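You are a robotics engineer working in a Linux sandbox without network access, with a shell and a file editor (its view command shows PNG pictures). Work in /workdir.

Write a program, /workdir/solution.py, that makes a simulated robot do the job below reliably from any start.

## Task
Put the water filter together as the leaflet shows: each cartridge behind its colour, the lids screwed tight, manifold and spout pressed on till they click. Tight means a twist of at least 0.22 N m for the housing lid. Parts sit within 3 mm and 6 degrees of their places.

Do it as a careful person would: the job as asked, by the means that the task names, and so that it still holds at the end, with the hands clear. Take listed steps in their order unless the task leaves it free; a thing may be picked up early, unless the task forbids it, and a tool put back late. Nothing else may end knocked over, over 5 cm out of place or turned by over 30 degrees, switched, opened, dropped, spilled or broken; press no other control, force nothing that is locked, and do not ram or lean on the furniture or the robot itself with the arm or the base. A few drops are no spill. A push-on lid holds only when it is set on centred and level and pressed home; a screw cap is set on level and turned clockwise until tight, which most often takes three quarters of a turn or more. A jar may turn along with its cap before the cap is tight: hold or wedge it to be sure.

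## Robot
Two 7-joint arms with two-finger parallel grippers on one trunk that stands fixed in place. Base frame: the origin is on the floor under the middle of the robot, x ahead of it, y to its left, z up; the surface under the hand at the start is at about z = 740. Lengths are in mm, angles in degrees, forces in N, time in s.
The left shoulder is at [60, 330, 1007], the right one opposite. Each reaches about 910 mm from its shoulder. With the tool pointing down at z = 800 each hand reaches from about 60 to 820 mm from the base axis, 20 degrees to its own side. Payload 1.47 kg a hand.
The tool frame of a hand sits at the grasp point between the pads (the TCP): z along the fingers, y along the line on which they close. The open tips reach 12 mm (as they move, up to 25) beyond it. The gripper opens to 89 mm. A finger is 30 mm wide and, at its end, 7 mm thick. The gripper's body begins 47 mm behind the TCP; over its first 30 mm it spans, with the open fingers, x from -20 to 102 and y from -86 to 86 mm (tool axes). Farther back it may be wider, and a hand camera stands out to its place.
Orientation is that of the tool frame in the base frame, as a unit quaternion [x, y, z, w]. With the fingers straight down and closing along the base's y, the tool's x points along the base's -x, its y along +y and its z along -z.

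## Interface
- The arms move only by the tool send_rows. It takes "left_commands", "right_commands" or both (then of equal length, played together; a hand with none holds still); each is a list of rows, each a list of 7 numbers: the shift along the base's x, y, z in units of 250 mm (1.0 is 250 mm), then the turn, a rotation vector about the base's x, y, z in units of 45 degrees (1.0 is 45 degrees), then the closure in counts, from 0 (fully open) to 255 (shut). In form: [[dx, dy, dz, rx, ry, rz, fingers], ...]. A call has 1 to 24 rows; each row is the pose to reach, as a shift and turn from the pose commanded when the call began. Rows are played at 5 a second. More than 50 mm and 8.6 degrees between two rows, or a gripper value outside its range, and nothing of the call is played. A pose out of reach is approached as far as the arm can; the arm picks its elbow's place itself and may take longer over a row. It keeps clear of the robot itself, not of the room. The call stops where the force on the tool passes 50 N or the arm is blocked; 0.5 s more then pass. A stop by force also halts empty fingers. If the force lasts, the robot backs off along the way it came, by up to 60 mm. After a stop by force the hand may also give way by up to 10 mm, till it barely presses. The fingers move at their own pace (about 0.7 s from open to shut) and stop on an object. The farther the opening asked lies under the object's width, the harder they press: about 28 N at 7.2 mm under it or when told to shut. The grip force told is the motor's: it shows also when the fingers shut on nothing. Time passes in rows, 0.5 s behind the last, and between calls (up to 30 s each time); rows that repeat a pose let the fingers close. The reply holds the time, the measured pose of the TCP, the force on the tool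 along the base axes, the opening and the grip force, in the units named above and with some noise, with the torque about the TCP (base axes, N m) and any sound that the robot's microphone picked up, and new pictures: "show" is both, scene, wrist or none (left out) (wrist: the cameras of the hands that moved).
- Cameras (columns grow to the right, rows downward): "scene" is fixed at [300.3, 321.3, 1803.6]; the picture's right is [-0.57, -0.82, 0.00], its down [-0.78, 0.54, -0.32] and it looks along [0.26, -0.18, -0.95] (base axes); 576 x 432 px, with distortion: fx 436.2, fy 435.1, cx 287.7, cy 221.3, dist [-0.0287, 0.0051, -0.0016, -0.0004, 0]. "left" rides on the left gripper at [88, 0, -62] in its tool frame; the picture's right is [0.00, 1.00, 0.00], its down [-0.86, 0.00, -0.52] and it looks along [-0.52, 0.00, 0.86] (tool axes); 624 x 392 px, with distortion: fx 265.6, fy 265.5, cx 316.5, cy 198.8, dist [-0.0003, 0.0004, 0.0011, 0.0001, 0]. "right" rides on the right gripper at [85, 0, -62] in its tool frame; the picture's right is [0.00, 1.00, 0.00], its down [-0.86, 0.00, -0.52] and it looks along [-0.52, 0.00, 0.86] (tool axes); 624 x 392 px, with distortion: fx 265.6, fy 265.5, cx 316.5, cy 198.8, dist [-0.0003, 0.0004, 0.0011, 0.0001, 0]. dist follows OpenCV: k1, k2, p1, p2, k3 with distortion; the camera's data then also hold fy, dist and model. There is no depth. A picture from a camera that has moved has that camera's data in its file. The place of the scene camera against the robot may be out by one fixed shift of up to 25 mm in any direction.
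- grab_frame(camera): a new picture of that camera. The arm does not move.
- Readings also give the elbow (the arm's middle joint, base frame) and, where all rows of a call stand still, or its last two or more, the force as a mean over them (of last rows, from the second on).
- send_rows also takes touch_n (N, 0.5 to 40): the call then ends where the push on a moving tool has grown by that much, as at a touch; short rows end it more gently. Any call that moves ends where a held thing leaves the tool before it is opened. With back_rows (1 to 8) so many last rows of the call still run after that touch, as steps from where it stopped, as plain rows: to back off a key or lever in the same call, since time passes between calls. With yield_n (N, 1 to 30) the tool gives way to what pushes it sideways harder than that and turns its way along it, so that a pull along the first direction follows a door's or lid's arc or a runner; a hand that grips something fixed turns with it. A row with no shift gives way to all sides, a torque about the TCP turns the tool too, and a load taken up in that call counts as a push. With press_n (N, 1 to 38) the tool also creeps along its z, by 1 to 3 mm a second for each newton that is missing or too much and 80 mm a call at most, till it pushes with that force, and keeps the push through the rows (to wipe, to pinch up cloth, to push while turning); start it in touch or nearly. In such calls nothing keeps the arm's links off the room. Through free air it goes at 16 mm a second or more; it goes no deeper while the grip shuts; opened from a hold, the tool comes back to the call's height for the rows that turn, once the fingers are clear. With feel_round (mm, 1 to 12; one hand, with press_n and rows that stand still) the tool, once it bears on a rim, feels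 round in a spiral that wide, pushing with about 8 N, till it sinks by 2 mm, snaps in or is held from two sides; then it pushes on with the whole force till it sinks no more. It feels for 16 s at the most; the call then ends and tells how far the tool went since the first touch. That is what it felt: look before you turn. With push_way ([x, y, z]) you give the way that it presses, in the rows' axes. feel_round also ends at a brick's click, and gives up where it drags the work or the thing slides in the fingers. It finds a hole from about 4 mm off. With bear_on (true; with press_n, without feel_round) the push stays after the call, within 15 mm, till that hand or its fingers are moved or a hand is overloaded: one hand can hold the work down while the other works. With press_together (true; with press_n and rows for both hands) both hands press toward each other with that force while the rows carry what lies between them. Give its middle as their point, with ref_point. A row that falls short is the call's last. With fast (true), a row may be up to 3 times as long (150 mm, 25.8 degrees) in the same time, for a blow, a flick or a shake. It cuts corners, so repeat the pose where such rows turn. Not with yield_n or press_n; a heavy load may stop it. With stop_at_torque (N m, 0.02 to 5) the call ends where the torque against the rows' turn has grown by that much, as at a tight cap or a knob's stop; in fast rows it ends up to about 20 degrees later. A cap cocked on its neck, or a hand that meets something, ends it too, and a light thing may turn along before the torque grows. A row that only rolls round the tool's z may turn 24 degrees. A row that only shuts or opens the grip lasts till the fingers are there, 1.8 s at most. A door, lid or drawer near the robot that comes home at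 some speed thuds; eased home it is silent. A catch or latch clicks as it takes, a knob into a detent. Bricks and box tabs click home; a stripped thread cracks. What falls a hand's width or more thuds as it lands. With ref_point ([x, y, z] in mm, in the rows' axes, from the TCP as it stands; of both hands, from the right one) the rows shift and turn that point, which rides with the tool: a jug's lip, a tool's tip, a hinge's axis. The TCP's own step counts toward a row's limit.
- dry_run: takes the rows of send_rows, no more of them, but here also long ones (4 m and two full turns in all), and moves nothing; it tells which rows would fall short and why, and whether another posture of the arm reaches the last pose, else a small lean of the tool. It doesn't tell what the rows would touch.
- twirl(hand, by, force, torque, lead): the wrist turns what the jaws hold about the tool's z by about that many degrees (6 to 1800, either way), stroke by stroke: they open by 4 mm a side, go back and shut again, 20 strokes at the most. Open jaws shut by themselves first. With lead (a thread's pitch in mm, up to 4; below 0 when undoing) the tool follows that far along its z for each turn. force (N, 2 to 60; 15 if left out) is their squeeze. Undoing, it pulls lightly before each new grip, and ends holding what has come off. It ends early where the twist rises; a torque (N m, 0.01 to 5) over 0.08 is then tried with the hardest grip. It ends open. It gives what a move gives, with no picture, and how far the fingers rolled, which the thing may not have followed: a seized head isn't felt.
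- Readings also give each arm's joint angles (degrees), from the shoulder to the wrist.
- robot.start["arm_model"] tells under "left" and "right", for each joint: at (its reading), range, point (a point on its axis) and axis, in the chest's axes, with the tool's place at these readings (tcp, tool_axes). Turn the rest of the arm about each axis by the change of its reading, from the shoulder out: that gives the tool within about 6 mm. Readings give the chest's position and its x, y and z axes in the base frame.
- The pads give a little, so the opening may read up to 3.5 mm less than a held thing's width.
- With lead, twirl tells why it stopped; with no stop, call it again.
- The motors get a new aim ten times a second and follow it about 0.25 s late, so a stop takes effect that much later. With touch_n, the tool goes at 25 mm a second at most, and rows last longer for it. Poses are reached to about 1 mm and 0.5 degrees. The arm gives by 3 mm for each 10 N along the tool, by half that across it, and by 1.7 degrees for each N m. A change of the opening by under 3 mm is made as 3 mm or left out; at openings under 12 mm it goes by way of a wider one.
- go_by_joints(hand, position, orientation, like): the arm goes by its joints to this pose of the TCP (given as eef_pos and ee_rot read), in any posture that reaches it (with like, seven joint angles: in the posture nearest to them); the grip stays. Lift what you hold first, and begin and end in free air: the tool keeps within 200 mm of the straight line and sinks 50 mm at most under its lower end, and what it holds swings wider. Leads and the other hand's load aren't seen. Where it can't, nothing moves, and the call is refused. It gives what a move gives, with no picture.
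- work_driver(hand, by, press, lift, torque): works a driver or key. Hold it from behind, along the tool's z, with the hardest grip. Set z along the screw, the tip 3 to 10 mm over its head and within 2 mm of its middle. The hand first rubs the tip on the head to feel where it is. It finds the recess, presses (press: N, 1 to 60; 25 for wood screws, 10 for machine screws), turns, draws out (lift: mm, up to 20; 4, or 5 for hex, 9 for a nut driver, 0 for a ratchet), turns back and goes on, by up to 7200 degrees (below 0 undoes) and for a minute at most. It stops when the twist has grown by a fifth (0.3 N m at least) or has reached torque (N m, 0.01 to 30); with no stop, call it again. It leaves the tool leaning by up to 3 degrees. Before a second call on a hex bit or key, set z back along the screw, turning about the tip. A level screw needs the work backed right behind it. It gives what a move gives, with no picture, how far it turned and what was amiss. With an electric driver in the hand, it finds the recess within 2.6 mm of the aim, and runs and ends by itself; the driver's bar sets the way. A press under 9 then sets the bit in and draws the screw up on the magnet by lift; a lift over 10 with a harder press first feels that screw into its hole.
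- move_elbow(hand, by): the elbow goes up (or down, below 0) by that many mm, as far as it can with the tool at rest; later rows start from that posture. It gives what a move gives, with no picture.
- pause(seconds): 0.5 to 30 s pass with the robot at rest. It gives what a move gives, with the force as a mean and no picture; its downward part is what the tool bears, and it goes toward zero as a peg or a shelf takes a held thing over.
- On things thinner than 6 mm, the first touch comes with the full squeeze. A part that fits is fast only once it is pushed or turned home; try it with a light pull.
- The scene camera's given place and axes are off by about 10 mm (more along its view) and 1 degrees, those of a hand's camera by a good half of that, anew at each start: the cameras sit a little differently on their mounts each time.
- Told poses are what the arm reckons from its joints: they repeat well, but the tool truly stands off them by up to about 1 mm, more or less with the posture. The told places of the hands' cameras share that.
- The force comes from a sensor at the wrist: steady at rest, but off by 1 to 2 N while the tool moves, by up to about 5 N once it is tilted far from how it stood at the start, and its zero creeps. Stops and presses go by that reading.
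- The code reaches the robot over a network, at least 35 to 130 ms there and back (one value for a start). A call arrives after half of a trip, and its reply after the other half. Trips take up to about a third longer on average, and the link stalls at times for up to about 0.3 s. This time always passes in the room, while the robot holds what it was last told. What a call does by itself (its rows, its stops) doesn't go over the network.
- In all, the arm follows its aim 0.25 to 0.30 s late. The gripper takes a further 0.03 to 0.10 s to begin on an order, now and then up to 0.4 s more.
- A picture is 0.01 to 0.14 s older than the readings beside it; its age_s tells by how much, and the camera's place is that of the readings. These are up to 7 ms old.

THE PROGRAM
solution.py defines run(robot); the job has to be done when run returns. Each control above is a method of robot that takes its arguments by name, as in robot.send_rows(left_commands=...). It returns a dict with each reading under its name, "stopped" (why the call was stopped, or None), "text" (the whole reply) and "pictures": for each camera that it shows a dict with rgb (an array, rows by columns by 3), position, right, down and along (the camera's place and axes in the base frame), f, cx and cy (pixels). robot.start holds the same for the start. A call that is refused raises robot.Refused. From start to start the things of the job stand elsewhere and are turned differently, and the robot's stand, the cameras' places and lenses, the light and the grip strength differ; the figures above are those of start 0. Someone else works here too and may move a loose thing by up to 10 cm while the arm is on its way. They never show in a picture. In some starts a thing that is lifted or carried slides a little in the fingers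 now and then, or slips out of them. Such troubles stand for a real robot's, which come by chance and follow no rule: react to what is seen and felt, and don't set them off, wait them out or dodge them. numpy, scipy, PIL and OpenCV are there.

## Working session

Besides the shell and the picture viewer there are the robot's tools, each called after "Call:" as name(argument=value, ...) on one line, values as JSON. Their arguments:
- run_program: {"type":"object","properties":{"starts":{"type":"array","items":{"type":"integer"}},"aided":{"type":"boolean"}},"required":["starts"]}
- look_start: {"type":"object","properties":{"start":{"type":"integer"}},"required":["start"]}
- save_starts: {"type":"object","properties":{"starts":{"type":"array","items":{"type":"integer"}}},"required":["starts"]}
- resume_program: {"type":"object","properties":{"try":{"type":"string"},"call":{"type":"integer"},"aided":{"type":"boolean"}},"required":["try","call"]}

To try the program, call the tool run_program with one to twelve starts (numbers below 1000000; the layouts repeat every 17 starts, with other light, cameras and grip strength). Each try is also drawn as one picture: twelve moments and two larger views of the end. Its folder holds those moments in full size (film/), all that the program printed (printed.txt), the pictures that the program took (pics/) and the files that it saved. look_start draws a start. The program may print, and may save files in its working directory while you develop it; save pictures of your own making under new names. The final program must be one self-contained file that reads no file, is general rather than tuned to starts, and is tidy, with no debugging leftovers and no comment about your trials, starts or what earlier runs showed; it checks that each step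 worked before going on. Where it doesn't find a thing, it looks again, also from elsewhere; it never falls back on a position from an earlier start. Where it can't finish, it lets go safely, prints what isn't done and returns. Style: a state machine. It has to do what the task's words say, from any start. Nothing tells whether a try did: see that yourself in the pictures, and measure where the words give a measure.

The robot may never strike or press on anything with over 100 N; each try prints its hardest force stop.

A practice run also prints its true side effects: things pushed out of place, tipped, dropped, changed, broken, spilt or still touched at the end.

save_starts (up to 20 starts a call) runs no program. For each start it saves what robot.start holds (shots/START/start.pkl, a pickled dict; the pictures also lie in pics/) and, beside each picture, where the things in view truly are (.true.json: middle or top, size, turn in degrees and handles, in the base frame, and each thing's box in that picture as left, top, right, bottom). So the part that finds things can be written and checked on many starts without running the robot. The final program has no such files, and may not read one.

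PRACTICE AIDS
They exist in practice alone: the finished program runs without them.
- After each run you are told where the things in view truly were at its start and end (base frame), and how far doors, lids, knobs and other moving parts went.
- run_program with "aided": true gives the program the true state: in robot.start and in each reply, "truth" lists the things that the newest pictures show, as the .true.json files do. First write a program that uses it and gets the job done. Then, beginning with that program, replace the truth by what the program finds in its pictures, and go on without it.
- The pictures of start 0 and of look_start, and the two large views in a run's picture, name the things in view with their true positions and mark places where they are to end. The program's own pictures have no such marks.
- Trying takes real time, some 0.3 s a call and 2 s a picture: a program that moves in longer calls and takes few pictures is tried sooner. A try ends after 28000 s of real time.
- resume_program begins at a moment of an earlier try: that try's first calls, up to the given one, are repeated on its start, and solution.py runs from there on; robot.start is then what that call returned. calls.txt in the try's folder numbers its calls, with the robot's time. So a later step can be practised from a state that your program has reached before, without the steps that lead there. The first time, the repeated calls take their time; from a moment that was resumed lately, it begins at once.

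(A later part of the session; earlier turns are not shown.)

```bash
cd /workdir && sed -n 1,420p src/f_job.py
```

```text
from src.e_plan import *  # dev


# ---------------------------------------------------------------------------------------------
# The job
# ---------------------------------------------------------------------------------------------

LOOKOUTS = {'left': ((430, 330), (520, 520), (430, 110), (600, 330), (360, 560), (600, 100)),
            'right': ((480, -130), (400, -330), (450, 60), (600, -280))}
CLOSE_LOOKS = ((90, TWISTS[0]), (90, 110), (130, 210), (170, 300))
MEETING_HEIGHT, HAND_OVER_GAPE = 945.0, 45
LID_TORQUE = 0.32
MOST_SETBACKS = 24
USELESS_GRIP = 200    # the cost of a grip in which a part cannot be set on
ASIDES = 1.3 * np.array([0 * X, 0 * X, X, -X, Y, -Y, X + Y, -X - Y, X - Y, Y - X])


class Step:
    """One part to be put at one place of the base."""

    def __init__(self, part, x, spin=0.0):
        self.part, self.x, self.spin = part, x, spin
        self.setbacks, self.fast, self.done = 0, False, False

    def __str__(self):
        return self.part.name + (f' on housing {SLOTS.index(self.x) + 1}' if self.x in SLOTS else '')

    def place(self, base, height, spin=0.0):
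        return base @ Pose([self.x, AXIS_Y, height], turn(Z * (self.spin + spin)))


class Job:
    """A state machine: each state is a method that returns the next one."""

    def __init__(self, robot):
        readings = dict(robot.start)
        self.left, self.right = Arm(robot, 'left', readings), Arm(robot, 'right', readings)
        self.arm, self.parked = self.left, set()
        self.cartridges = [Cartridge(colour) for colour in ('white', 'black', 'orange')]
        self.ring, self.lid, self.manifold, self.spout = Ring(), Lid(), Manifold(), Spout()
        self.steps = ([Step(cartridge, x) for cartridge, x in zip(self.cartridges, SLOTS)]
                      + [Step(part, x) for part in (self.ring, self.lid) for x in SLOTS]
                      + [Step(self.manifold, RISER_X - 115), Step(self.spout, RISER_X, -90)])
        self.step = self.steps[0]
        self.bases = {}             # the base's pose as each arm sees it
        self.leaflet = None         # where the room that is left to the leaflet begins
        self.trays = {}             # the trays' poses, by the arm on whose side they stand
        self.loose = {step.part: [] for step in self.steps}
        self.views = []             # the latest pictures of the part to be picked
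        self.chosen = None          # that part's pose
        self.held = None            # its pose in the tool while it is in the fingers
        self.shunned = []           # grips that have failed on it
        self.misses = 0             # how often it has met a rim since it was picked
        self.lost_at = None         # where it was last, if it has gone astray

    def run(self):
        setbacks = (self.recover, self.drag, self.put_down, self.lift_off, self.level_ring, self.regrip)
        state = self.survey
        while state != self.finish:
            self.step.setbacks += state in setbacks
            try:
                state = state() if self.step.setbacks < MOST_SETBACKS else self.finish
            except Trouble as trouble:
                print(f'{self.step}: {trouble}')
                state = self.recover
        self.finish()

    # ----- what is known of the table -----

    @property
    def part(self):
        return self.step.part

    @property
    def base(self):
        return self.bases.get(self.arm) or next(iter(self.bases.values()))

    @property
    def pads(self):
        """The place in the tool about which a held part may tip."""
        return Pose(Z * (tip_length(self.part.width) - 6))

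    def furniture(self):
        """Obstacles other than the loose parts."""
        blocks = base_blocks(self.base)
        for arm, tray in self.trays.items():
            blocks += tray_blocks(tray, rails=arm is self.left)
        for step in self.steps:
            if step.done:
                blocks += part_blocks(step.part, step.place(self.base, step.part.home))
        return blocks

    def obstacles(self, but=None):
        blocks = self.furniture() + leaflet_blocks(self.leaflet)
        for part, poses in self.loose.items():
            for pose in poses:
                if pose is not but:
                    blocks += part_blocks(part, pose)
        return blocks

    def grounded(self, part, pose):
        """A fitted pose, set right on what carries the part."""
        if part is not self.ring:
            height = ground(self.furniture(), pose.p[None])[0]
            stands = part is not self.spout and pose.tilt < part.most_tilt and abs(height - pose.p[2]) < 10
            return pose.at_height(height) if stands else pose
        if pose.tilt < 3.5:
            pose = Pose(pose.p)
        wall = pose @ spots(circle([0, 0, 0], part.radius, 64))
        above = np.min(wall[:, 2] - 2.5 - ground(self.furniture(), wall, 0.5))
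        return pose + Z * -np.clip(above, -3, 3)

    def area(self, middle, radius):
        """A square of the table, short of the leaflet, as a function that gives a grid of any step."""
        def grid(step):
            points = level_grid(np.array([middle[0], middle[1], 0.0]), radius, step).reshape(-1, 3)
            x, y, _ = (self.leaflet.inverse() @ points).T
            return points[(y < np.where(np.abs(x) < 215, 0, 200)) & (y > -440) & (np.abs(x) < 660)]
        return grid

    def screens(self):
        """The corners of the tall things that may hide a fallen part."""
        housings = [self.base @ spots(*(circle([x, AXIS_Y, z], 25, 8) for z in (60, NECK_TOP))) for x in SLOTS]
        return housings + [step.place(self.base, step.part.home) @ step.part.skin for step in self.steps if step.done]

    def note(self, part, views, middle, radius, fallen=False, hints=()):
        """Looks for a part in some pictures, and keeps what is found in place of older sightings."""
        area = self.area(middle, radius)
        for view, screen in itertools.product(views, self.screens() if fallen else ()):
            view.hide(view.camera.inverse() @ screen)
        guesses = self.holder_poses(fallen) if part is self.spout else part.search(views, area)
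        found = part.locate(views, guesses)
        for aspect in part.fallen_aspects() if fallen else ():
            found += [pose for pose in aspect.locate(views, [*hints, *aspect.search(views, area)])
                      if not any(part.is_same(pose, other) for other in found)]
            del found[1 + sum(step.part is part for step in self.steps):]
        found = [self.grounded(part, pose) for pose in found]
        self.loose[part] = found + [pose for pose in self.loose[part]
                                    if not any(part.is_same(pose, new) for new in found)]
        return found

    def holder_poses(self, fallen):
        """How the spout may stand in its holder, into which it may also have fallen back."""
        if self.right not in self.trays:
            return []
        turns = itertools.product((0, 12), range(0, 360, 10)) if fallen else [(0, 0)]
        return [self.trays[self.right] @ self.spout.holder @ Pose(Z * z, turn(Z * yaw)) for z, yaw in turns]

    def note_tray(self, views):
        """Finds the tray on the working arm's side of the base."""
        tray = Tray()
        middle = self.base @ [-310 * self.arm.side, 0, 0]
        for pose in tray.locate(views, tray.search(views, self.area(middle, 170)))[:1]:
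            quarters = round((bearing(self.base.R[:, 0]) - bearing(pose.R[:, 0])) / 90)
            self.trays[self.arm] = pose @ Pose(R=turn(Z * 90 * quarters))

    # ----- getting about -----

    def check_hold(self):
        if self.held and self.arm.opening < 2:
            self.held, self.lost_at = None, self.arm.pose @ self.held @ self.part.centre
            raise Trouble('it slipped out of the fingers')

    def arrive(self, unstopped, goal):
        self.check_hold()
        if not unstopped or norm(self.arm.pose.p - goal.p) > 12:
            raise Trouble('the arm did not get through')

    def go(self, goal):
        self.arrive(self.arm.go(goal), goal)

    def hand_points(self):
        """Points all over the hand and what it holds, in the tool frame."""
        if not self.held:
            return gripper_points(round(self.arm.width))
        return np.vstack([gripper_points(round(self.part.width)), self.held @ self.part.skin])

    @property
    def droop(self):
        """How far the free end of a load may sag when it is held well off its middle."""
        return max(0, abs((self.held @ self.part.centre)[0]) - 40)

    def clear_heights(self, tools):
        """For each tool pose, the least height at which the hand and its load are over all that is near."""
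        if not self.bases:
            return np.full(len(tools), 1000.0)
        blocks, points = self.obstacles(), self.hand_points()
        margin, gap = (22, 14 + self.droop) if self.held else (35, 25)
        return np.array([tool.p[2] + gap + np.max(ground(blocks, tool @ points, margin) - (tool @ points)[:, 2])
                         for tool in tools])

    def travel(self, goal):
        """Goes to a pose over whatever stands in the way; a load is carried no higher than need be."""
        arm, stride = self.arm, 30 if self.held else 40
        line = [arm.within_reach(tool) for tool in arm.way_to(goal, stride)]
        heights = self.clear_heights(line)
        if self.held:
            heights = np.maximum(heights, min(line[0].p[2], goal.p[2]))
        else:
            heights = np.maximum(heights.max(), [tool.p[2] for tool in line])
        heights = np.minimum(np.maximum.accumulate(heights), np.maximum.accumulate(heights[::-1])[::-1])
        way = [arm.pose]

        def add(tool):
            count = math.ceil(max(norm(tool.p - way[-1].p) / 45, 1))
            way.extend(Pose(p, tool.R) for p in np.linspace(way[-1].p, tool.p, count + 1)[1:])

        for k, (tool, next_tool) in enumerate(itertools.pairwise(line)):
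            height = max(heights[k], heights[k + 1]) if self.held else heights[k]
            if abs(height - way[-1].p[2]) > 8 and (self.held or k == 0):
                add(arm.within_reach(tool.at_height(height)))
                add(way[-1])
            add(arm.within_reach(next_tool.at_height(height if self.held else heights[k + 1])))
        if norm(way[-1].p - goal.p) > 8:
            add(way[-1])
        add(goal)
        self.arrive(arm.follow(way), goal)

    def approach(self, goal):
        """Comes down on a pose by feel, with the fingers narrowed where there is little room."""
        if room(self.obstacles(), goal @ self.hand_points()) < 10:
            self.arm.set_width(min(self.arm.width, self.part.gape))
        self.travel(self.over(goal.at_height(max(goal.p[2], TABLE + 125))))
        self.arrive(self.arm.go(goal, 5, touch_n=8), goal)

    def hover(self, point, twist=TWISTS[0]):
        return self.arm.within_reach(Pose(point, attitude(self.arm.yaw_for(twist, np.array(point)))))

    def other(self, arm):
        return self.right if arm is self.left else self.left

    def out_of_the_way(self):
        return self.hover([330, 500 * self.arm.side, LOOKOUT_HEIGHT], 60)

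    def park(self, arm):
        if arm not in self.parked:
            self.arm = arm
            self.travel(self.out_of_the_way())
            self.parked.add(arm)

    def use(self, arm):
        """Makes an arm the working one, with the other out of its way."""
        self.park(self.other(arm))
        self.parked.discard(arm)
        self.arm = arm
        self.unwind()

    def unwind(self):
        """Gives a wound-up arm its usual posture back, in free air."""
        if self.arm.wound:
            with contextlib.suppress(Trouble):
                self.travel(self.arm.home)
            if self.arm.pose.p[2] > TABLE + 220:
                self.arm.unwind()

    def nearest_arm(self, point):
        return self.left if point[1] > 0 else self.right

    def look_out(self, place):
        self.arm.width = FULLY_OPEN
        self.travel(self.hover([*place, LOOKOUT_HEIGHT]))
        return look(self.arm)

    def facing_labels(self, point):
        """The yaw at which the camera stands most nearly on the side of the labels."""
        twist = wrap(self.arm.side * (bearing(self.base.R[:, 1]) - self.arm.azimuth(point)))
        return self.arm.yaw_for(max(twist, TWISTS[0] + 2), point)

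    def over(self, tool):
        """A pose raised, if need be, till the hand is clear of everything."""
        return self.arm.within_reach(tool.at_height(max(tool.p[2], *self.clear_heights([tool]))))

    def note_base(self, view):
        """Measures the base anew, by the parts that the next one is set on or else by the labels."""
        below = {self.manifold: self.lid, self.spout: self.manifold}.get(self.part)
        feet = [step.place(Pose(), below.home).p for step in self.steps if step.part is below]

        def supports(eye):
            return np.vstack([below.outline(eye - foot) + np.r_[foot, 0, 0, 0] for foot in feet])

        def attempts():
            if feet:
                yield self.base, supports, below.signal
            yield self.base, label_outline, 'rgb'
            for guess in spot_base(view, self.base.p, 250):
                yield guess, label_outline, 'rgb'

        for guess, outline, signal in attempts():
            base, quality = refine(guess, (4, 4, 0, 0, 0, 1), outline, [view], signal=signal)
            if quality > 0.6:
                motion = base @ self.base.inverse()
                self.bases = {arm: motion @ pose for arm, pose in self.bases.items()}
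                return True
        return False

    def look_at_base(self):
        """Takes a picture in which the base is measured: from here, or else from before its labels."""
        for aside in (None, 0, -110, 110):
            if aside is not None:
                point = self.base @ [22 + aside, -135 if self.part is self.manifold else -50, 200]
                yaw = yaw_and_lean(self.arm.pose.R)[0] if self.part is self.manifold else self.facing_labels(point)
                self.travel(self.over(Pose(point, attitude(yaw))))
            view = look(self.arm)
            if self.note_base(view):
                return view
        raise Trouble('the base is not to be seen')

    # ----- planning -----

    def placing_tool(self, arm, held, height):
        """The handiest tool pose that holds the part over its place, or None."""
        options, facing = [], bearing(self.bases[arm].R[:, 1])
        lean = norm(swing(held.R[:, 2], -Z))
        if lean > MOST_LEAN + 2 or held.inverse().p[2] < self.part.lowest_grip:
            return None
        for spin in range(0, 360, 10) if self.part.round else (0,):
            tool = self.step.place(self.bases[arm], height, spin) @ held.inverse()
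            if in_range(arm, tool):
                cost = abs(wrap(yaw_and_lean(tool.R)[0] - facing)) + 3 * max(0, 15 - arm.spare_reach(tool))
                options.append((cost, spin, tool))
        points = gripper_points(self.part.gape)
        points = points[points[:, 2] < -20]
        for _, _, tool in sorted(options):
            if lean < 20 or room(self.obstacles(), (tool + Z * (self.part.seat - height)) @ points) > 8:
                return tool
        return None

    def plan_grip(self, arm, pose):
        """The best grip on the part for an arm, as (cost, tool pose); None if there is none."""
        part = self.part
        if part is self.lid and arm.spare_reach(Pose(self.step.place(self.base, 150).p, DOWN)) < 0:
            return None
        blocks = np.array(self.obstacles(but=pose))
        gaps = side_gaps(blocks, pose.p[None])[0]
        blocks = blocks[gaps <= max(170 if pose.tilt < 40 else 400, gaps.min())]
        points = gripper_points(part.gape)
        options = []
        for tool, cost in part.grips(pose, arm, blocks):
            if in_range(arm, tool) and arm.spare_reach(tool + Z * part.lift) >= 0:
                cost += 0.02 * arm.twist(tool) + 0.2 * max(0, 25 - arm.spare_reach(tool))
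                failures = sum(norm(tool.p - old.p) < 12 and abs(tool.R[:, 1] @ old.R[:, 1]) > 0.8
                               for old in self.shunned)
                if failures < 3 or part is self.spout:
                    options.append((cost + 25 * failures, len(options), tool))
        best = None
        for cost, _, tool in sorted(options):
            if best and cost >= best[0]:
                break
            gap = room(blocks, tool @ points)
            cost += 2 * max(0, 10 - gap)
            if gap > part.clearance:
                if part is not self.ring and not self.placing_tool(arm, tool.inverse() @ pose, part.entry + 12):
                    cost += USELESS_GRIP
                best = (cost, tool) if not best or cost < best[0] else best
        return best

    # ----- states -----

    def survey(self):
        """Finds the base, calibrates both hand cameras on it and sees what lies around it."""
        views = []
        for arm, parts in ((self.right, (self.lid, self.manifold, self.spout)),
                           (self.left, (*self.cartridges, self.ring))):
            self.use(arm)
            if arm not in self.bases:
                self.bases[arm] = self.calibrate()
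            views += [self.look_out((self.base @ [-x * arm.side, y, 0])[:2]) for x, y in ((260, -170), (430, -110))]
            self.leaflet = Leaflet.centred(self.leaflet, views)
            self.note_tray(views[-2:])
            for view, part in itertools.product(views[-2:], parts):
                self.note(part, [view], self.base @ [-250 * arm.side, 0, 0], 380)
        return self.next_step

    def calibrate(self):
        arm = self.arm
        rough = list(self.bases.values())
        for place in sorted(LOOKOUTS[arm.name], key=lambda place: abs(place[1] - 100)):
            rough = rough or spot_base(self.look_out(place), [550, place[1]], 400)
        if not rough:
            raise Trouble('the base is not to be seen')
        point, ahead = rough[0] @ [22, LABEL_Y, 200], bearing(rough[0].R[:, 1])
        front = arm.yaw_for(max(wrap(arm.side * (ahead - arm.azimuth(point))), TWISTS[0]), point)
        views = []
        for yaw, rise, lean in ((front, 80, 0), (front, -5, 22), (front, 0, 0),
                                (ahead + 90 * arm.side, 0, 0), (ahead + 275 * arm.side, 0, 0)):
            tool = Pose(point + Z * rise - heading(yaw) * (25 + 2.5 * lean), attitude(yaw, -lean * heading(yaw + 90)))
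            self.go(arm.within_reach(tool))
            views.append(look(arm))
        base, quality = calibrate(arm, views, rough[0])
        if quality < 0.45:
            raise Trouble('the camera could not be calibrated')
        behind = (base @ (np.arange(110, 300, 3)[:, None] * Y)) * [1, 1, 0]
        leaflet = Leaflet()
        found = leaflet.locate(views, leaflet.search(views, lambda _: behind))
        self.leaflet = found[0] if found else self.leaflet or base @ Pose(160 * Y)
        return base

    def next_step(self):
        for step in self.steps:
            if not step.done:
                self.step, self.shunned = step, []
                return self.find
        return self.finish

    def find(self):
        """Chooses a part and an arm for it, and looks at the part from close by."""
        likeliest = self.loose[self.part][:sum(step.part is self.part and not step.done for step in self.steps)]
        plans = [(plan[0] + 0.05 * norm(pose.p - arm.shoulder), k, arm, pose) for k, (arm, pose) in
                 enumerate(itertools.product((self.left, self.right), likeliest))
                 if (plan := self.plan_grip(arm, pose))]
        if plans:
            _, _, arm, pose = min(plans)
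        elif likeliest:
            pose = likeliest[0]
            arm = self.nearest_arm(pose.p)
        else:
            return self.sweep
        self.use(arm)
        arm.width, part = FULLY_OPEN, self.part
        upright = part.aspect(pose) is part
```

View /workdir/tmp/ends.png

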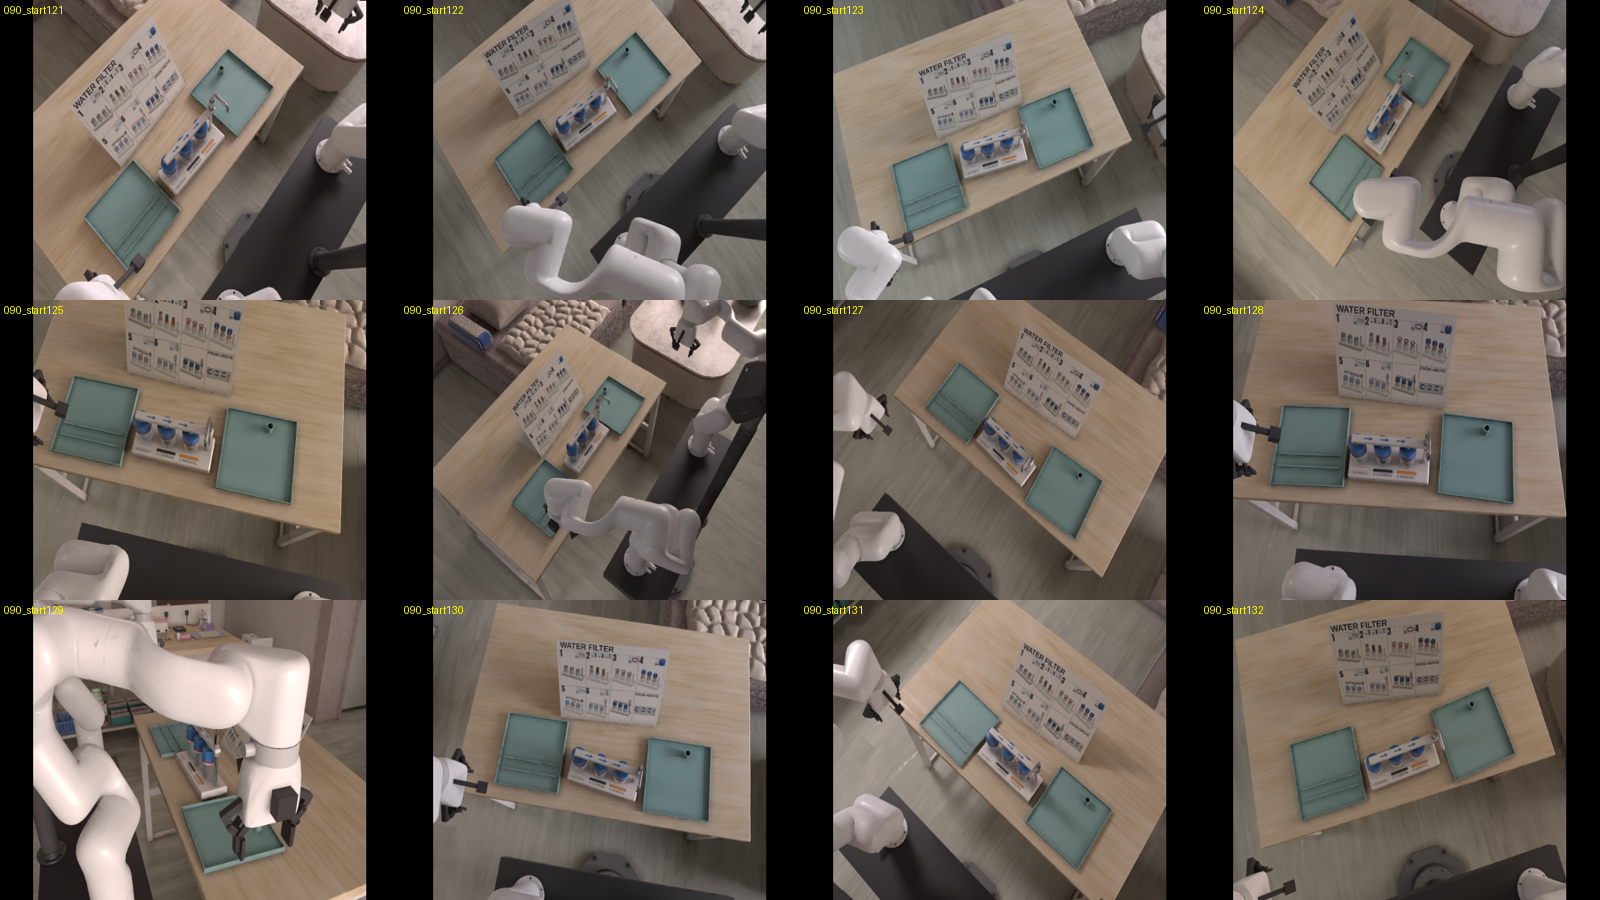

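```bash
cd /workdir && sed -n 420,900p src/f_job.py
```

```text
        upright = part.aspect(pose) is part
        may_roll = 0 if upright else 80
        self.loose[part] = [other for other in self.loose[part] if norm(other.p - pose.p) > may_roll]
        self.views = []
        for k, tool in enumerate(self.close_looks(pose), 1):
            self.travel(self.over(tool))
            self.views.append(look(arm))
            last = k == len(CLOSE_LOOKS)
            if last or upright and k >= part.looks:
                for new in self.note(part, self.views, pose @ part.centre, 140, fallen=last, hints=[pose]):
                    if part.is_same(new, pose):
                        self.chosen = new
                        return self.find if upright and part.aspect(new) is not part else self.pick
        raise Trouble('it is not where it was seen')

    def close_looks(self, pose):
        """Tool poses from which to see the part; a fallen one is seen from both ends and both sides."""
        arm, part = self.arm, self.part
        top = np.array([*(pose @ part.centre)[:2], max(block[6] for block in part_blocks(part, pose))])
        if part.aspect(pose) is part:
            return [self.hover(top + Z * rise, twist + 7 * (self.step.setbacks % 4)) for rise, twist in CLOSE_LOOKS]
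        first = arm.twist(Pose(top, attitude(bearing(pose.R[:, 2])))) % 90
        return [self.hover(top + Z * 110 - 70 * heading(arm.yaw_for(twist, top)), twist)
                for twist in np.clip(first + 90 * np.arange(4), *TWISTS)]

    def seek(self):
        """Looks from all round for a part that has gone astray."""
        point, self.lost_at = self.lost_at, None
        if norm((point - self.step.place(self.base, 0).p)[:2]) < 45 and self.sight_in_place():
            return self.check
        self.use(self.nearest_arm(point))
        self.arm.width = FULLY_OPEN
        views = []
        for twist in (30, 120, 210, 300):
            self.travel(self.over(self.hover([*point[:2], 980], twist)))
            views.append(look(self.arm))
        self.note(self.part, views, point, 250, fallen=True)
        return self.find

    def sweep(self):
        """Looks all over the table for the part."""
        first = self.left if self.part in (*self.cartridges, self.ring) else self.right
        for arm in (first, self.other(first)):
            self.use(arm)
            views = []
            for x, y in LOOKOUTS[arm.name]:
                views.append(self.look_out((x - 25 * (self.step.setbacks % 3), y)))
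                self.note(self.part, views[-1:], [x + 120, y], 380)
            self.note_tray(views)
            self.note(self.part, views, [600, 300 * arm.side], 420, fallen=True)
            if self.loose[self.part]:
                return self.find
        self.step.setbacks += 3
        raise Trouble('it is nowhere to be seen')

    def pick(self):
        """Grips the chosen part, after a last look from just above, and lifts it."""
        arm, part, pose = self.arm, self.part, self.chosen
        plan = self.plan_grip(arm, pose)
        if not plan:
            return self.drag
        tool, aspect = plan[1], part.aspect(pose)
        self.approach(self.above(tool, pose))
        view = look(arm)
        if aspect.refine(pose, [view], (1, 1, 1, 1, 1, 1))[1] < 0.85 * aspect.good_fit:
            raise Trouble('it is not where it was seen')
        grip = pose.inverse() @ tool
        pose = self.grounded(part, aspect.refine(pose, self.views + [view])[0])
        tool = pose @ grip if part is not self.ring and aspect is part else Pose((pose @ grip).p, tool.R)
        self.shunned.append(tool)
        unloaded = self.grasp(tool, pose)
        self.misses, arm.clicked, start = 0, False, arm.pose
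        for rise, stride in ((8, 3), (30, 4), (part.lift, 40)):
            arm.go(start + Z * rise, stride)
            if (unloaded - arm.force)[2] > 3.5:
                arm.go(start, 4)
                self.let_go()
                raise Trouble('something came up with it')
        self.loose[part].remove(self.chosen)
        self.check_hold()
        return self.align

    def plan_drag(self):
        """A way toward free room for the chosen part, and the tool pose that sets the shut fingers on it."""
        arm, part, pose = self.arm, self.part, self.chosen
        blocks, skin, hand = np.array(self.obstacles(but=pose)), pose @ part.skin, gripper_points(0)
        skin[:, 2] = max(skin[:, 2].min(), TABLE) + 8

        def worth(way):
            spare = arm.spare_reach(Pose(pose.p + way, DOWN))
            short_of_table_edge = way[0] + max(0, pose.p[0] - self.base.p[0] + 130)
            return (sum(room(blocks, skin + way * share) for share in (0.2, 0.5, 0.8))
                    + min(0, spare - 30) / 2 + 3 * min(0, spare + 90) + 2 * min(0, short_of_table_edge))

        outward = arm.azimuth(pose.p)
        leans = [0 * X] + [lean * heading(outward + 30 + 60 * k) for lean in (20, 40, MOST_LEAN) for k in range(6)]
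        end = box_corners([-15, -7, tip_length(0)], [15, 7, tip_length(0)])
        for way in sorted((50 * heading(angle) for angle in range(0, 360, 15)), key=worth, reverse=True)[:6]:
            options = []
            for spot, yaw, lean in itertools.product(part.handles(pose, unit(way)), range(0, 360, 30), leans):
                tool = Pose(R=attitude(outward + yaw, lean))
                corners = tool @ end
                tool += spot - corners[corners[:, 2] < corners[:, 2].min() + 1].mean(0)
                if in_range(arm, tool + Z * 35) and in_range(arm, tool) and in_range(arm, tool + way):
                    gap = min(room(blocks, tool @ hand), room(blocks, tool @ hand + way), 12)
                    if gap >= 2:
                        options.append((norm(lean) / 10 + norm(spot - pose @ part.centre) / 20 - gap, tool))
            if options:
                return way, min(options, key=lambda option: option[0])[1]
        raise Trouble('there is no way to grip it')

    def drag(self):
        """Draws a part that is too hemmed in to be gripped toward free room, under the tips of the shut fingers."""
        arm, part, pose = self.arm, self.part, self.chosen
        way, tool = self.plan_drag()
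        arm.set_width(0)
        self.approach(tool + Z * 35)
        arm.lower(tool + Z * -8, 2.5)
        arm.go(arm.pose + way, 3, press_n=4, push_way=[0, 0, -1])
        arm.settle(arm.pose + Z * 35)
        self.loose[part].remove(pose)
        self.loose[part].insert(0, pose + way / 2)
        return self.find

    def above(self, tool, pose):
        """A gripping pose, raised till the fingers are over the part."""
        top = max(block[6] for block in part_blocks(self.part, pose))
        return self.arm.within_reach(tool + Z * (top + 12 - np.min((tool @ gripper_points(self.part.gape))[:, 2])))

    def grasp(self, tool, pose):
        """Closes the fingers on the part; gives the force that the wrist felt before."""
        arm, part = self.arm, self.part
        arm.set_width(part.gape)
        arm.settle(self.above(tool, pose))
        unloaded = arm.force
        if part is self.ring:
            arm.settle(tool + tool.R[:, 2] * -9)
            missing = arm.lower(tool + tool.R[:, 2] * 1.5, 2, 1.2) - 1.5
        else:
            missing = arm.lower(tool, 3, 4)
        if missing > 2.5:
            raise Trouble('the fingers met something on their way down')
        arm.set_width(0)
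        if not part.is_gripped(arm.opening):
            raise Trouble('the fingers did not close on it')
        self.held = part.centred(arm.pose.inverse() @ pose)
        return unloaded

    def measure_hold(self, view):
        """Sees how the part sits in the fingers; it is taken to have slid only where that fits clearly better."""
        part, pads = self.part, self.pads
        camera = self.arm.camera.inverse()
        outline = part.held_outline if norm(swing(self.held.R[:, 2], -Z)) < 30 else part.fallen_outline

        def fitted(held, slack):
            def moved(x):
                return pads.nudged(x) @ pads.inverse() @ held
            x, quality = fit(lambda x, _: camera @ moved(x), slack, outline, [view], (8, 5, 3, 2), part.signal)
            return quality, moved(x)

        quality, held = fitted(self.held, part.slack)
        if quality < 0.8:
            for slide, angle in itertools.product(range(0, 21, 4), (0, -8, 8)):
                slid = pads.nudged(np.r_[-slide * self.held.R[:, 2], 0, angle, 0]) @ pads.inverse() @ self.held
                option = fitted(slid, np.maximum(part.slack, (1, 0, 3, 0, 5 if angle else 0, 0)))
                if option[0] - 0.12 - 0.01 * abs(angle) > quality:
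                    quality, held = option[0] - 0.12 - 0.01 * abs(angle), option[1]
        if part is self.ring or norm(held.p - self.held.p) > 1.6:
            self.held = held
        return quality

    def align(self):
        """Brings the part just over its place, by a picture that shows both."""
        arm, part = self.arm, self.part
        if part is self.ring and (self.measure_hold(look(arm)) < 0.3 or norm(swing(self.held.R[:, 2], -Z)) > 12):
            return self.put_down
        if part is self.manifold and norm(swing(self.held.R[:, 2], -Z)) > 60:
            return self.hand_over
        if not self.placing_tool(arm, self.held, part.entry + 14):
            return self.put_down
        tool = self.over_place()
        for _ in range(4):
            self.travel(tool + self.base.R @ part.lookout)
            view = self.look_at_base()
            if part is not self.spout:
                self.measure_hold(view)
            tool, last = self.over_place(), tool
            if norm(tool.p - last.p) < 4:
                break
        self.travel(tool + Z * part.lookout[2])
        arm.settle(tool + ASIDES[self.misses % len(ASIDES)] + Z * (part.lookout[2] - 4), self.held.p)
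        self.check_hold()
        return self.set_on

    def offer(self):
        """Holds the manifold level between the arms, its top toward the other hand.

        Gives that hand's grip on it, with the camera on the far side, where the wrist has room to roll.
        """
        arm, part = self.arm, self.part
        other_side = unit(Z - arm.side * Y)
        square = Pose(R=min((grip.R for grip, _ in part.bar_grips(-self.held.R[2])),
                            key=lambda R: norm(turn_vector(self.held.R @ R))))
        turns = [turn(X * -45 * arm.side) @ attitude(yaw) @ square.R.T for yaw in (0, 180)]
        pose = Pose(R=max(turns, key=lambda R: R[:, 2] @ other_side))
        pose += np.array([min(self.base.p[0], 560), 0, MEETING_HEIGHT]) - pose @ part.centre
        self.travel(pose @ self.held.inverse())
        pose = arm.pose @ self.held
        grips = [pose @ grip for grip, _ in part.bar_grips(other_side @ pose.R)]
        return max((tool for tool in grips if tool.R[0, 0] > 0), key=lambda tool: abs(tool.p[0] - arm.pose.p[0]))

    def hand_over(self):
        """Passes an overturned manifold to the other hand, which takes it a quarter turn nearer to its top."""
        giver, taker, part = self.arm, self.other(self.arm), self.part
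        tool, back = self.offer(), Pose(-130 * Z)
        taker.unwind()
        taker.width = HAND_OVER_GAPE
        if taker.go(tool @ back) and taker.lower(tool, 4, 4) < 2.5:
            taker.set_width(0)
        taken = part.is_gripped(taker.opening)
        if taken:
            self.held = part.centred(taker.pose.inverse() @ giver.pose @ self.held)
        keeper, self.arm = (taker, giver) if taken else (giver, taker)
        self.arm.set_width(HAND_OVER_GAPE)
        self.arm.go(self.arm.pose @ back)
        self.arm.go(self.out_of_the_way())
        self.arm, self.parked = keeper, {self.arm}
        self.check_hold()
        return self.hand_over if taken and norm(swing(self.held.R[:, 2], -Z)) > 60 else self.put_down

    def over_place(self):
        tool = self.placing_tool(self.arm, self.held, self.part.entry + 14)
        if not tool:
            raise Trouble('its place is out of reach')
        return tool

    def free_places(self):
        """Roomy places within easy reach, the best first."""
        blocks = np.array(self.obstacles())
        tall = blocks[blocks[:, 6] > TRAY_FLOOR]
        places = [tray @ [x, y, TRAY_FLOOR - TABLE] for tray in self.trays.values()
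                  for x, y in itertools.product(range(-90, 91, 30), repeat=2)]
        places += [self.base @ [x, 115, 0] for x in range(-120, 121, 30)]

        def worth(place):
            return (min(side_gaps(tall, place[None]).min(), 70) - 0.02 * norm(place - self.arm.pose.p)
                    + min(0, self.arm.spare_reach(Pose(place + Z * 60, DOWN)) - 30))

        return sorted(places, key=worth, reverse=True)[:40]

    def parking_tools(self):
        """Tool poses that stand the part on a free place, or else lay it there with its top toward the arm."""
        arm, part, blocks = self.arm, self.part, np.array(self.obstacles())
        skin, hand = self.held @ part.skin, gripper_points(part.gape)
        axis = DOWN @ self.held.R[:, 2]
        righting = swing(axis, Z)
        tilt = norm(righting)
        leans = sorted({min(tilt, MOST_LEAN), *range(-MOST_LEAN, MOST_LEAN + 1, 4)},
                       key=lambda lean: abs(tilt - lean) - 90 if abs(tilt - lean) < part.topples else
                       abs(tilt - lean - 90))
        places = self.free_places()
        for fall, lean in itertools.product((5, 25), leans):
            R = turn(unit(righting) * lean) @ DOWN
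            lowest, lowest_of_hand = (skin @ R[2]).min(), (hand @ R[2]).min()
            for place in places if lowest < lowest_of_hand + fall else ():
                stands = abs(tilt - lean) < part.topples
                best_yaw = arm.yaw_for(90, place) if stands else arm.azimuth(place) + 180 - bearing(axis)
                for yaw in sorted(range(-180, 180, 30), key=abs):
                    tool = Pose(R=turn(Z * (best_yaw + yaw)) @ R)
                    tool += place - (tool @ self.held @ part.centre) * [1, 1, 0] - Z * min(lowest, lowest_of_hand)
                    if in_range(arm, tool + Z * 30) and room(blocks, tool @ np.vstack([hand, skin])) > 8:
                        yield tool
                        break

    def parking_tool(self):
        """The first way to put the part down from which it can be gripped well, without folding the arm right up."""
        options = []
        for tool in itertools.islice(self.parking_tools(), 40):
            cost, grip = self.plan_grip(self.arm, tool @ self.held) or (USELESS_GRIP, tool)
            options.append((cost >= USELESS_GRIP, max(0, self.arm.spare_reach(grip) - 330), len(options), tool))
            if not any(options[-1][:2]):
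                break
        if not options:
            raise Trouble('there is no place to put it down')
        return min(options)[3]

    def put_down(self):
        """Puts the part down on a free place, to grip it anew."""
        self.shunned = []
        tool = self.parking_tool()
        self.travel(tool + Z * 22)
        self.arm.lower(tool + Z * -5, 2)
        self.check_hold()
        self.loose[self.part].insert(0, self.grounded(self.part, self.arm.pose @ self.held))
        self.let_go()
        return self.find

    def let_go(self):
        """Opens the fingers and draws them back along their length."""
        self.arm.set_width(self.part.gape)
        self.held = None
        forward = self.arm.pose.R[:, 2]
        self.go(self.arm.within_reach(self.arm.pose + forward * 30 / forward[2]))

    def height_held(self):
        """The height of the held part's foot above the table."""
        return (self.arm.pose @ self.held.p)[2] - TABLE

    def set_on(self):
        """Lowers the part onto its place by feel."""
        arm, part = self.arm, self.part
        seat = arm.pose + Z * (part.seat - self.height_held())
        if part is self.ring:
            arm.lower(seat + Z * -2, 2, 1.5)
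            self.check_hold()
            return self.release
        arm.lower(seat + Z * max(part.entry - part.seat - 10, -2), 3)
        self.check_hold()
        if part is self.spout and self.height_held() > part.seat + part.drop:
            return self.feel_in
        if self.height_held() < part.entry - 2.5:
            arm.lower(arm.pose.at_height(seat.p[2] - 2), 6, 4)
        self.check_hold()
        return self.lift_off if self.height_held() > part.seat + part.drop else self.fastening()

    def feel_in(self):
        """Feels for the spout's socket; where that is found tells how the spout has tipped in the fingers."""
        arm = self.arm
        rim = self.height_held()
        arm.stay(3, press_n=8, feel_round=6, push_way=[0, 0, -1])
        if self.height_held() < rim - 2:
            place = self.step.place(self.base, self.height_held())
            aside = (arm.pose.inverse() @ place.p - self.held.p)[0]
            if abs(aside) > 2:
                tipped = Pose(R=turn(Y * math.degrees(aside / (self.held.p[2] - self.pads.p[2]))))
                self.held = self.pads @ tipped @ self.pads.inverse() @ self.held
                arm.go(Pose(arm.pose @ self.held.p, place.R) @ self.held.inverse(), 2)
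        return self.press

    def fastening(self):
        return {self.lid: self.screw, self.manifold: self.press, self.spout: self.press}.get(self.part, self.release)

    def lift_off(self):
        """Lifts a part that has not gone home, to try again a little to the side, unless it is held there."""
        self.misses += 1
        free = self.arm.go(self.arm.pose + Z * (self.part.entry + 14 - self.height_held()), 3, touch_n=7)
        self.check_hold()
        if not free:
            return self.fastening()
        return self.align if self.misses < 5 else self.put_down

    def release(self):
        self.let_go()
        return self.check

    def screw(self):
        """Turns the lid till it is tight; one that is held askew is first gripped anew."""
        arm = self.arm
        if norm(yaw_and_lean(arm.pose.R)[1]) > 1.5 or norm(self.held.p[:2]) > 1.5:
            return self.release
        self.held = None
        reply = arm.command('twirl', hand=arm.name, by=1100, force=25, torque=LID_TORQUE, lead=3)
        self.step.fast = 'torque asked' in str(reply['stopped'])
        return self.release

    def press(self):
        self.arm.press()
        self.check_hold()
        self.step.fast = self.arm.clicked
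        return self.release if self.step.fast else self.lift_off

    def sight_in_place(self):
        """The part's pose on or just over its place, as seen from both sides; None if it is not there."""
        arm, part = self.arm, self.part
        arm.width = FULLY_OPEN
        point = self.step.place(self.base, part.home + max(part.height + 55, 100)).p
        tool = Pose(point, attitude(self.facing_labels(point)))
        near = np.array([-55, 100, 0] if part is self.ring else [0, 50, 0])
        for shift in (near, np.array([-25, 75, -10]), np.array([15, 30, -25])):
            views = []
            for side in (1, -1):
                self.travel(self.over(tool @ Pose(shift * [1, side, 1])))
                views.append(look(arm))
            self.note_base(views[-1])
            home = self.step.place(self.base, part.home)
            spread = (2, 2, 2, 2, 2, 0 if part.round else 2)
            pose, quality = max((refine(guess, spread, part.seated_outline, views, signal=part.signal)
                                 for guess in part.landings(home)), key=lambda fitted: fitted[1])
            self.quality = quality  # dev
            if quality > 0.38 and agreement(views, part.mark[0], (pose @ part.mark[1])[None])[0] > 0.4:
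                return pose
        return None

    def check(self):
        """Looks whether the part is home, and chooses the remedy if it is not."""
        part, step = self.part, self.step
        self.chosen = self.sight_in_place()
        home = step.place(self.base, part.home).p
        if not self.chosen:
            self.lost_at = home
            raise Trouble('it is not in its place')
        if self.chosen.p[2] > home[2] + 3.5 or self.chosen.tilt > 6:
            return self.level_ring if part is self.ring else self.regrip
        if not step.fast and self.fastening() != self.release:
            return self.regrip
        step.done = True
        return self.next_step

    def regrip(self):
        """Takes hold of a part that stands on its place but is not yet fast."""
        pose = Pose(self.chosen.p, self.step.place(self.base, 0).R)
        grips = [(cost + 0.02 * self.arm.twist(tool), k, tool)
                 for k, (tool, cost) in enumerate(self.part.top_grips(pose)) if in_range(self.arm, tool)]
        if not grips:
            raise Trouble('there is no way to grip it')
        tool = min(grips)[2]
        self.approach(self.above(tool, pose))
        self.grasp(tool, pose)
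        return self.lift_off if self.fastening() == self.release else self.fastening()

    def level_ring(self):
        """Levers a ring that hangs on the neck level by pressing its high side down and outward."""
        arm, ring = self.arm, self.chosen
        axis = self.step.place(self.base, NECK_TOP).p
        high = bearing(-ring.R[:, 2]) if ring.tilt > 6 else bearing(axis - ring.p)
        tools = [Pose(axis + Z * tip_length(41), attitude(high + angle)) for angle in (90, -90)]
        tool = min(tools, key=lambda tool: abs(arm.twist(tool) - 120))
        arm.set_width(41)
        self.travel(tool + Z * 28)
        arm.settle(tool + Z * 11)
        arm.lower(tool, 5, 1)
        arm.set_width(49)
        arm.lower(tool + Z * -12, 5, 1.5)
        self.go(tool + Z * 28)
        return self.check

    def recover(self):
        """Frees the hand, so that the step can be tried again."""
        if not self.held:
            self.arm.set_width(max(self.arm.width, self.part.gape))
        self.arm.go(self.arm.within_reach(self.arm.pose + Z * 40), 5, touch_n=8)
        self.check_hold()
        self.unwind()
        if self.held:
            return self.put_down
        if len(self.bases) < 2:
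            return self.survey
        return self.find if self.lost_at is None else self.seek

    def finish(self):
        """Sets down whatever is still held, takes the hands away and reports."""
        if self.held:
            with contextlib.suppress(Trouble):
                self.put_down()
        if self.held:
            with contextlib.suppress(Trouble):
                self.arm.lower(self.arm.pose.at_height(TABLE + 30), 3, 4)
                self.let_go()
        for arm in (self.arm, self.left, self.right):
            with contextlib.suppress(Trouble):
                self.park(arm)
        undone = [str(step) for step in self.steps if not step.done]
        print('Not done: ' + ', '.join(undone) if undone else 'The water filter is put together.')


def run(robot):
    Job(robot).run()
```

```bash
cd /workdir && ls runs/090_start127/pics | tail -24; cat stub.sh; grep -n "class Spout" -A95 src/d_parts.py
```

```text
496_right.json
496_right.png
498_right.json
498_right.png
501_right.json
501_right.png
511_right.json
511_right.png
531_right.json
531_right.png
533_right.json
533_right.png
535_right.json
535_right.png
537_right.json
537_right.png
541_right.json
541_right.png
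551_right.json
551_right.png
569_right.json
569_right.png
571_right.json
571_right.png
#!/bin/sh
printf "import sys; sys.path.insert(0,'/workdir'); import devrun\ndef run(robot): devrun.run(robot$1)\n" > /workdir/solution.py
565:class Spout(Part):
566-    name = 'spout'
567-    tube = spout_tube()
568-    holder = Pose([29, 90, 6], turn(Z * 180))
569-    probes = (('metal', tube[13:14, :3]), ('metal', tube[9:18:2, :3]))
570-    mark = probes[1]
571-    spread = (2, 2, 0.3, 1, 1, 3)
572-    good_fit = 0.33
573-    bulk = np.vstack([np.c_[tube[::2, :3], np.full(len(tube[::2]), 5.5)], [(0, 0, 9, 9), (0, 0, 35, 10)]])
574-    spins, leans, round, looks = (0,), (0, 8, -8, 16, -16), False, 2
575-    lookout = (0, 0, 20)
576-    width, gape, tips_at, lift = 9.9, 32, 46, 42
577-    waists, topples = (30, 60), 0
578-    entry, seat, home = 183.0, 170.0, 169.0
579-    drop = 9
580-
581-    def __init__(self):
582-        attitudes = [turn(X * side * tilt) @ turn(Z * roll)
583-                     for side in (1, -1) for tilt in range(42, 107, 16) for roll in range(-32, 33, 16)]
584-        around = [(35, 65), (30, 30), (50, 45), (-22, 60), (-24, 25), (-10, 105), (40, 112), (92, 80)]
585-        self.fallen = Fallen(self, attitudes,
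586-                             (('metal', [(0, 0, 42)]), ('metal', [(0, 0, z) for z in range(8, 80, 14)]),
587-                              ('metal', self.tube[7::2, :3]), ('not metal', [(x, 0, z) for x, z in around])),
588-                             least_views=2.4, most_guesses=60)
589-
590-    def is_gripped(self, opening):
591-        return 6.5 < opening < 21
592-
593-    def outline(self, eye):
594-        aside = np.cross(self.tube[:, 3:], eye - self.tube[:, :3])
595-        aside = np.c_[4.3 * aside / np.linalg.norm(aside, axis=1, keepdims=True), 0 * aside]
596-        return np.vstack([self.tube + aside, self.tube - aside, circle(Z * 45, 8.5, 16)])
597-
598-    def fallen_outline(self, eye):
599-        ends = [circle(Z * z, 8.2, 4, bearing(eye), 70) for z in (13, 45)]
600-        return np.vstack([self.outline(eye)[:-16], *ends, flanks(Z * 16, 8.2, 26, eye, 8),
601-                          flanks(Z * 2, 5, 8, eye, 3), circle(Z * 0, 5, 3, bearing(eye), 50)])
```

```bash
cd /workdir && ls; cat dev.py 2>/dev/null | head -220
```

```text
__pycache__
ba.py
bm.py
build.py
collect.py
dev.py
devrun.py
dr.py
dr.sh
e.py
ed.py
fallback_036.py
fallback_062.py
final.py
fit0.py
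geo.py
lib0.py
lib1.py
log.txt
main0.py
p1.py
p2.py
p3.py
p4.py
p5.py
p6.py
p7.py
p8.py
pics
rs.py
runs
shots
show.py
sm.sh
solution.py
src
st.sh
st2.sh
start0
stub.sh
t.py
t10.py
t11.py
t12.py
t13.py
t14.py
t15.py
t16.py
t17.py
t18.py
t19.py
t2.py
t20.py
t21.py
t22.py
t23.py
t24.py
t25.py
t26.py
t27.py
t28.py
t29.py
t3.py
t30.py
t31.py
t32.py
t33.py
t34.py
t35.py
t36.py
t37.py
t4.py
t5.py
t6.py
t7.py
t8.py
t9.py
tmp
tr.py
import pickle, glob, os, time
from src.f_job import *
DATA = {8: 'runs/019_start8', **{s: f'runs/020_start{s}' for s in (1, 3, 6, 9, 11, 12, 14)}}
def load(f, arm):
    d = pickle.load(open(f, 'rb'))
    arm.readings.update({arm.name + '_eef_pos': d['tcp'], arm.name + '_ee_rot': d['quat'], arm.name + '_opening': d.get('opening', 88.7)})
    v = View(d, arm); v.truth = d.get('truth'); v.raw = d['rgb']; v.name = f; return v
def true(v, name): return [t for t in v.truth if name in t['name']]
def draw(v, pts, sc=3, pad=15, box=None, col=(0, 255, 255), cam=False):
    uv = v.pixels(pts[:, :3]) if cam else v.project(pts[:, :3])
    lo = np.clip(uv.min(0) - pad, 0, [600, 370]).astype(int); hi = np.clip(uv.max(0) + pad, lo + 10, [624, 392]).astype(int)
    if box: lo, hi = np.array(box[:2]), np.array(box[2:])
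    im = cv2.resize(np.clip(v.raw[lo[1]:hi[1], lo[0]:hi[0], ::-1] * 1.3, 0, 255).astype(np.uint8), None, fx=sc, fy=sc, interpolation=cv2.INTER_CUBIC)
    for u in uv: cv2.circle(im, tuple(int(k) for k in ((u - lo + .5) * sc - .5)), 1, col, -1)
    return np.ascontiguousarray(im[::-1, ::-1])
def sheet(ims, cols, out='tmp/a.png'):
    H = max(i.shape[0] for i in ims); W = max(i.shape[1] for i in ims)
    ims = [cv2.copyMakeBorder(i, 0, H - i.shape[0], 0, W - i.shape[1], 0) for i in ims]
    while len(ims) % cols: ims.append(np.zeros_like(ims[0]))
    cv2.imwrite(out, np.vstack([np.hstack(ims[i:i + cols]) for i in range(0, len(ims), cols)]))
def shown(pose, outline, v):
    return pose @ outline(pose.inverse() @ v.camera.p)[:, :3]
def rect(v, O, A, B, ar, br, sc=4, grid=10):
    a = np.arange(ar[0], ar[1], 1 / sc); b = np.arange(br[1], br[0], -1 / sc)
    P = np.array(O, float) + a[None, :, None] * np.array(A, float) + b[:, None, None] * np.array(B, float)
    uv = v.project(P).astype(np.float32)
    im = np.ascontiguousarray(np.clip(cv2.remap(v.raw, uv, None, cv2.INTER_CUBIC)[:, :, ::-1] * 1.3, 0, 255).astype(np.uint8))
    for t in range(int(np.ceil(ar[0] / grid) * grid), ar[1], grid):
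        x = int((t - ar[0]) * sc); cv2.putText(im, str(t), (x - 10, 10), 0, 0.35, (0, 255, 255), 1)
        for w in range(int(np.ceil(br[0] / grid) * grid), br[1], grid):
            y = int((br[1] - w) * sc); cv2.drawMarker(im, (x, y), (0, 0, 255), cv2.MARKER_CROSS, 3, 1); cv2.putText(im, str(w), (0, y + 4), 0, 0.35, (0, 255, 255), 1)
    return im
def setup(s, h):
    cal = pickle.load(open('tmp/cal.pk', 'rb')); arm = Arm(None, h, {}); arm.camera, base = cal[s, h][:2]
    if len(cal[s, h]) > 2: arm.white = cal[s, h][2]
    return arm, base, lambda n: load(f'{DATA[s]}/{h[0]}_{n}.pkl', arm)
def tpose(t, z): return Pose([*t['centre'][:2], z], turn(Z * t['yaw']))
_T = {}
def true(v, name):
    d = os.path.dirname(v.name)
    if d not in _T: _T[d] = pickle.load(open(d + '/r_sp1.pkl', 'rb'))['truth'] if os.path.exists(d + '/r_sp1.pkl') else None
    return [t for t in _T[d] or v.truth if name in t['name']]
def dims(model, g0, gs, pose, spread, views, signal):
    g0 = np.array(g0, float); gs = np.array(gs, float); g = g0.copy(); sp = np.array(spread, float)
    for reach in (4, 2, 1.5):
        obs = []
        for v in views:
            pl = v.camera.inverse() @ pose; eye = pl.inverse().p; o = model(g, eye)
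            p, at, ac, _ = find_edges(v, pl, o, reach, signal); obs.append((eye, [np.flatnonzero((o[:, :3] == q).all(1))[0] for q in p], at, ac))
        r = lambda y: np.concatenate([((v.project(pose.nudged(y[:6] * sp) @ model(g0 + y[6:] * gs, e)[i, :3]) - at) * ac).sum(1) for v, (e, i, at, ac) in zip(views, obs)] + [y * .2])
        sol = least_squares(r, np.zeros(6 + len(g0)), loss='cauchy', f_scale=.4); pose = pose.nudged(sol.x[:6] * sp); g = g0 + sol.x[6:] * gs
    return g, pose, np.mean(abs(sol.fun) < .7)
np.set_printoptions(suppress=True, linewidth=200)
def lv(f):
    d = pickle.load(open(f, 'rb')); arm = Arm(None, d['arm'], {}); arm.camera, arm.white = d['camera'], d['white']
    v = load(f, arm); v.held, v.base, v.x, v.part = d['held'], d['base'], d['x'], d['part']; return v
def now(v, name): return [t for t in v.truth if name in t['name']]
```

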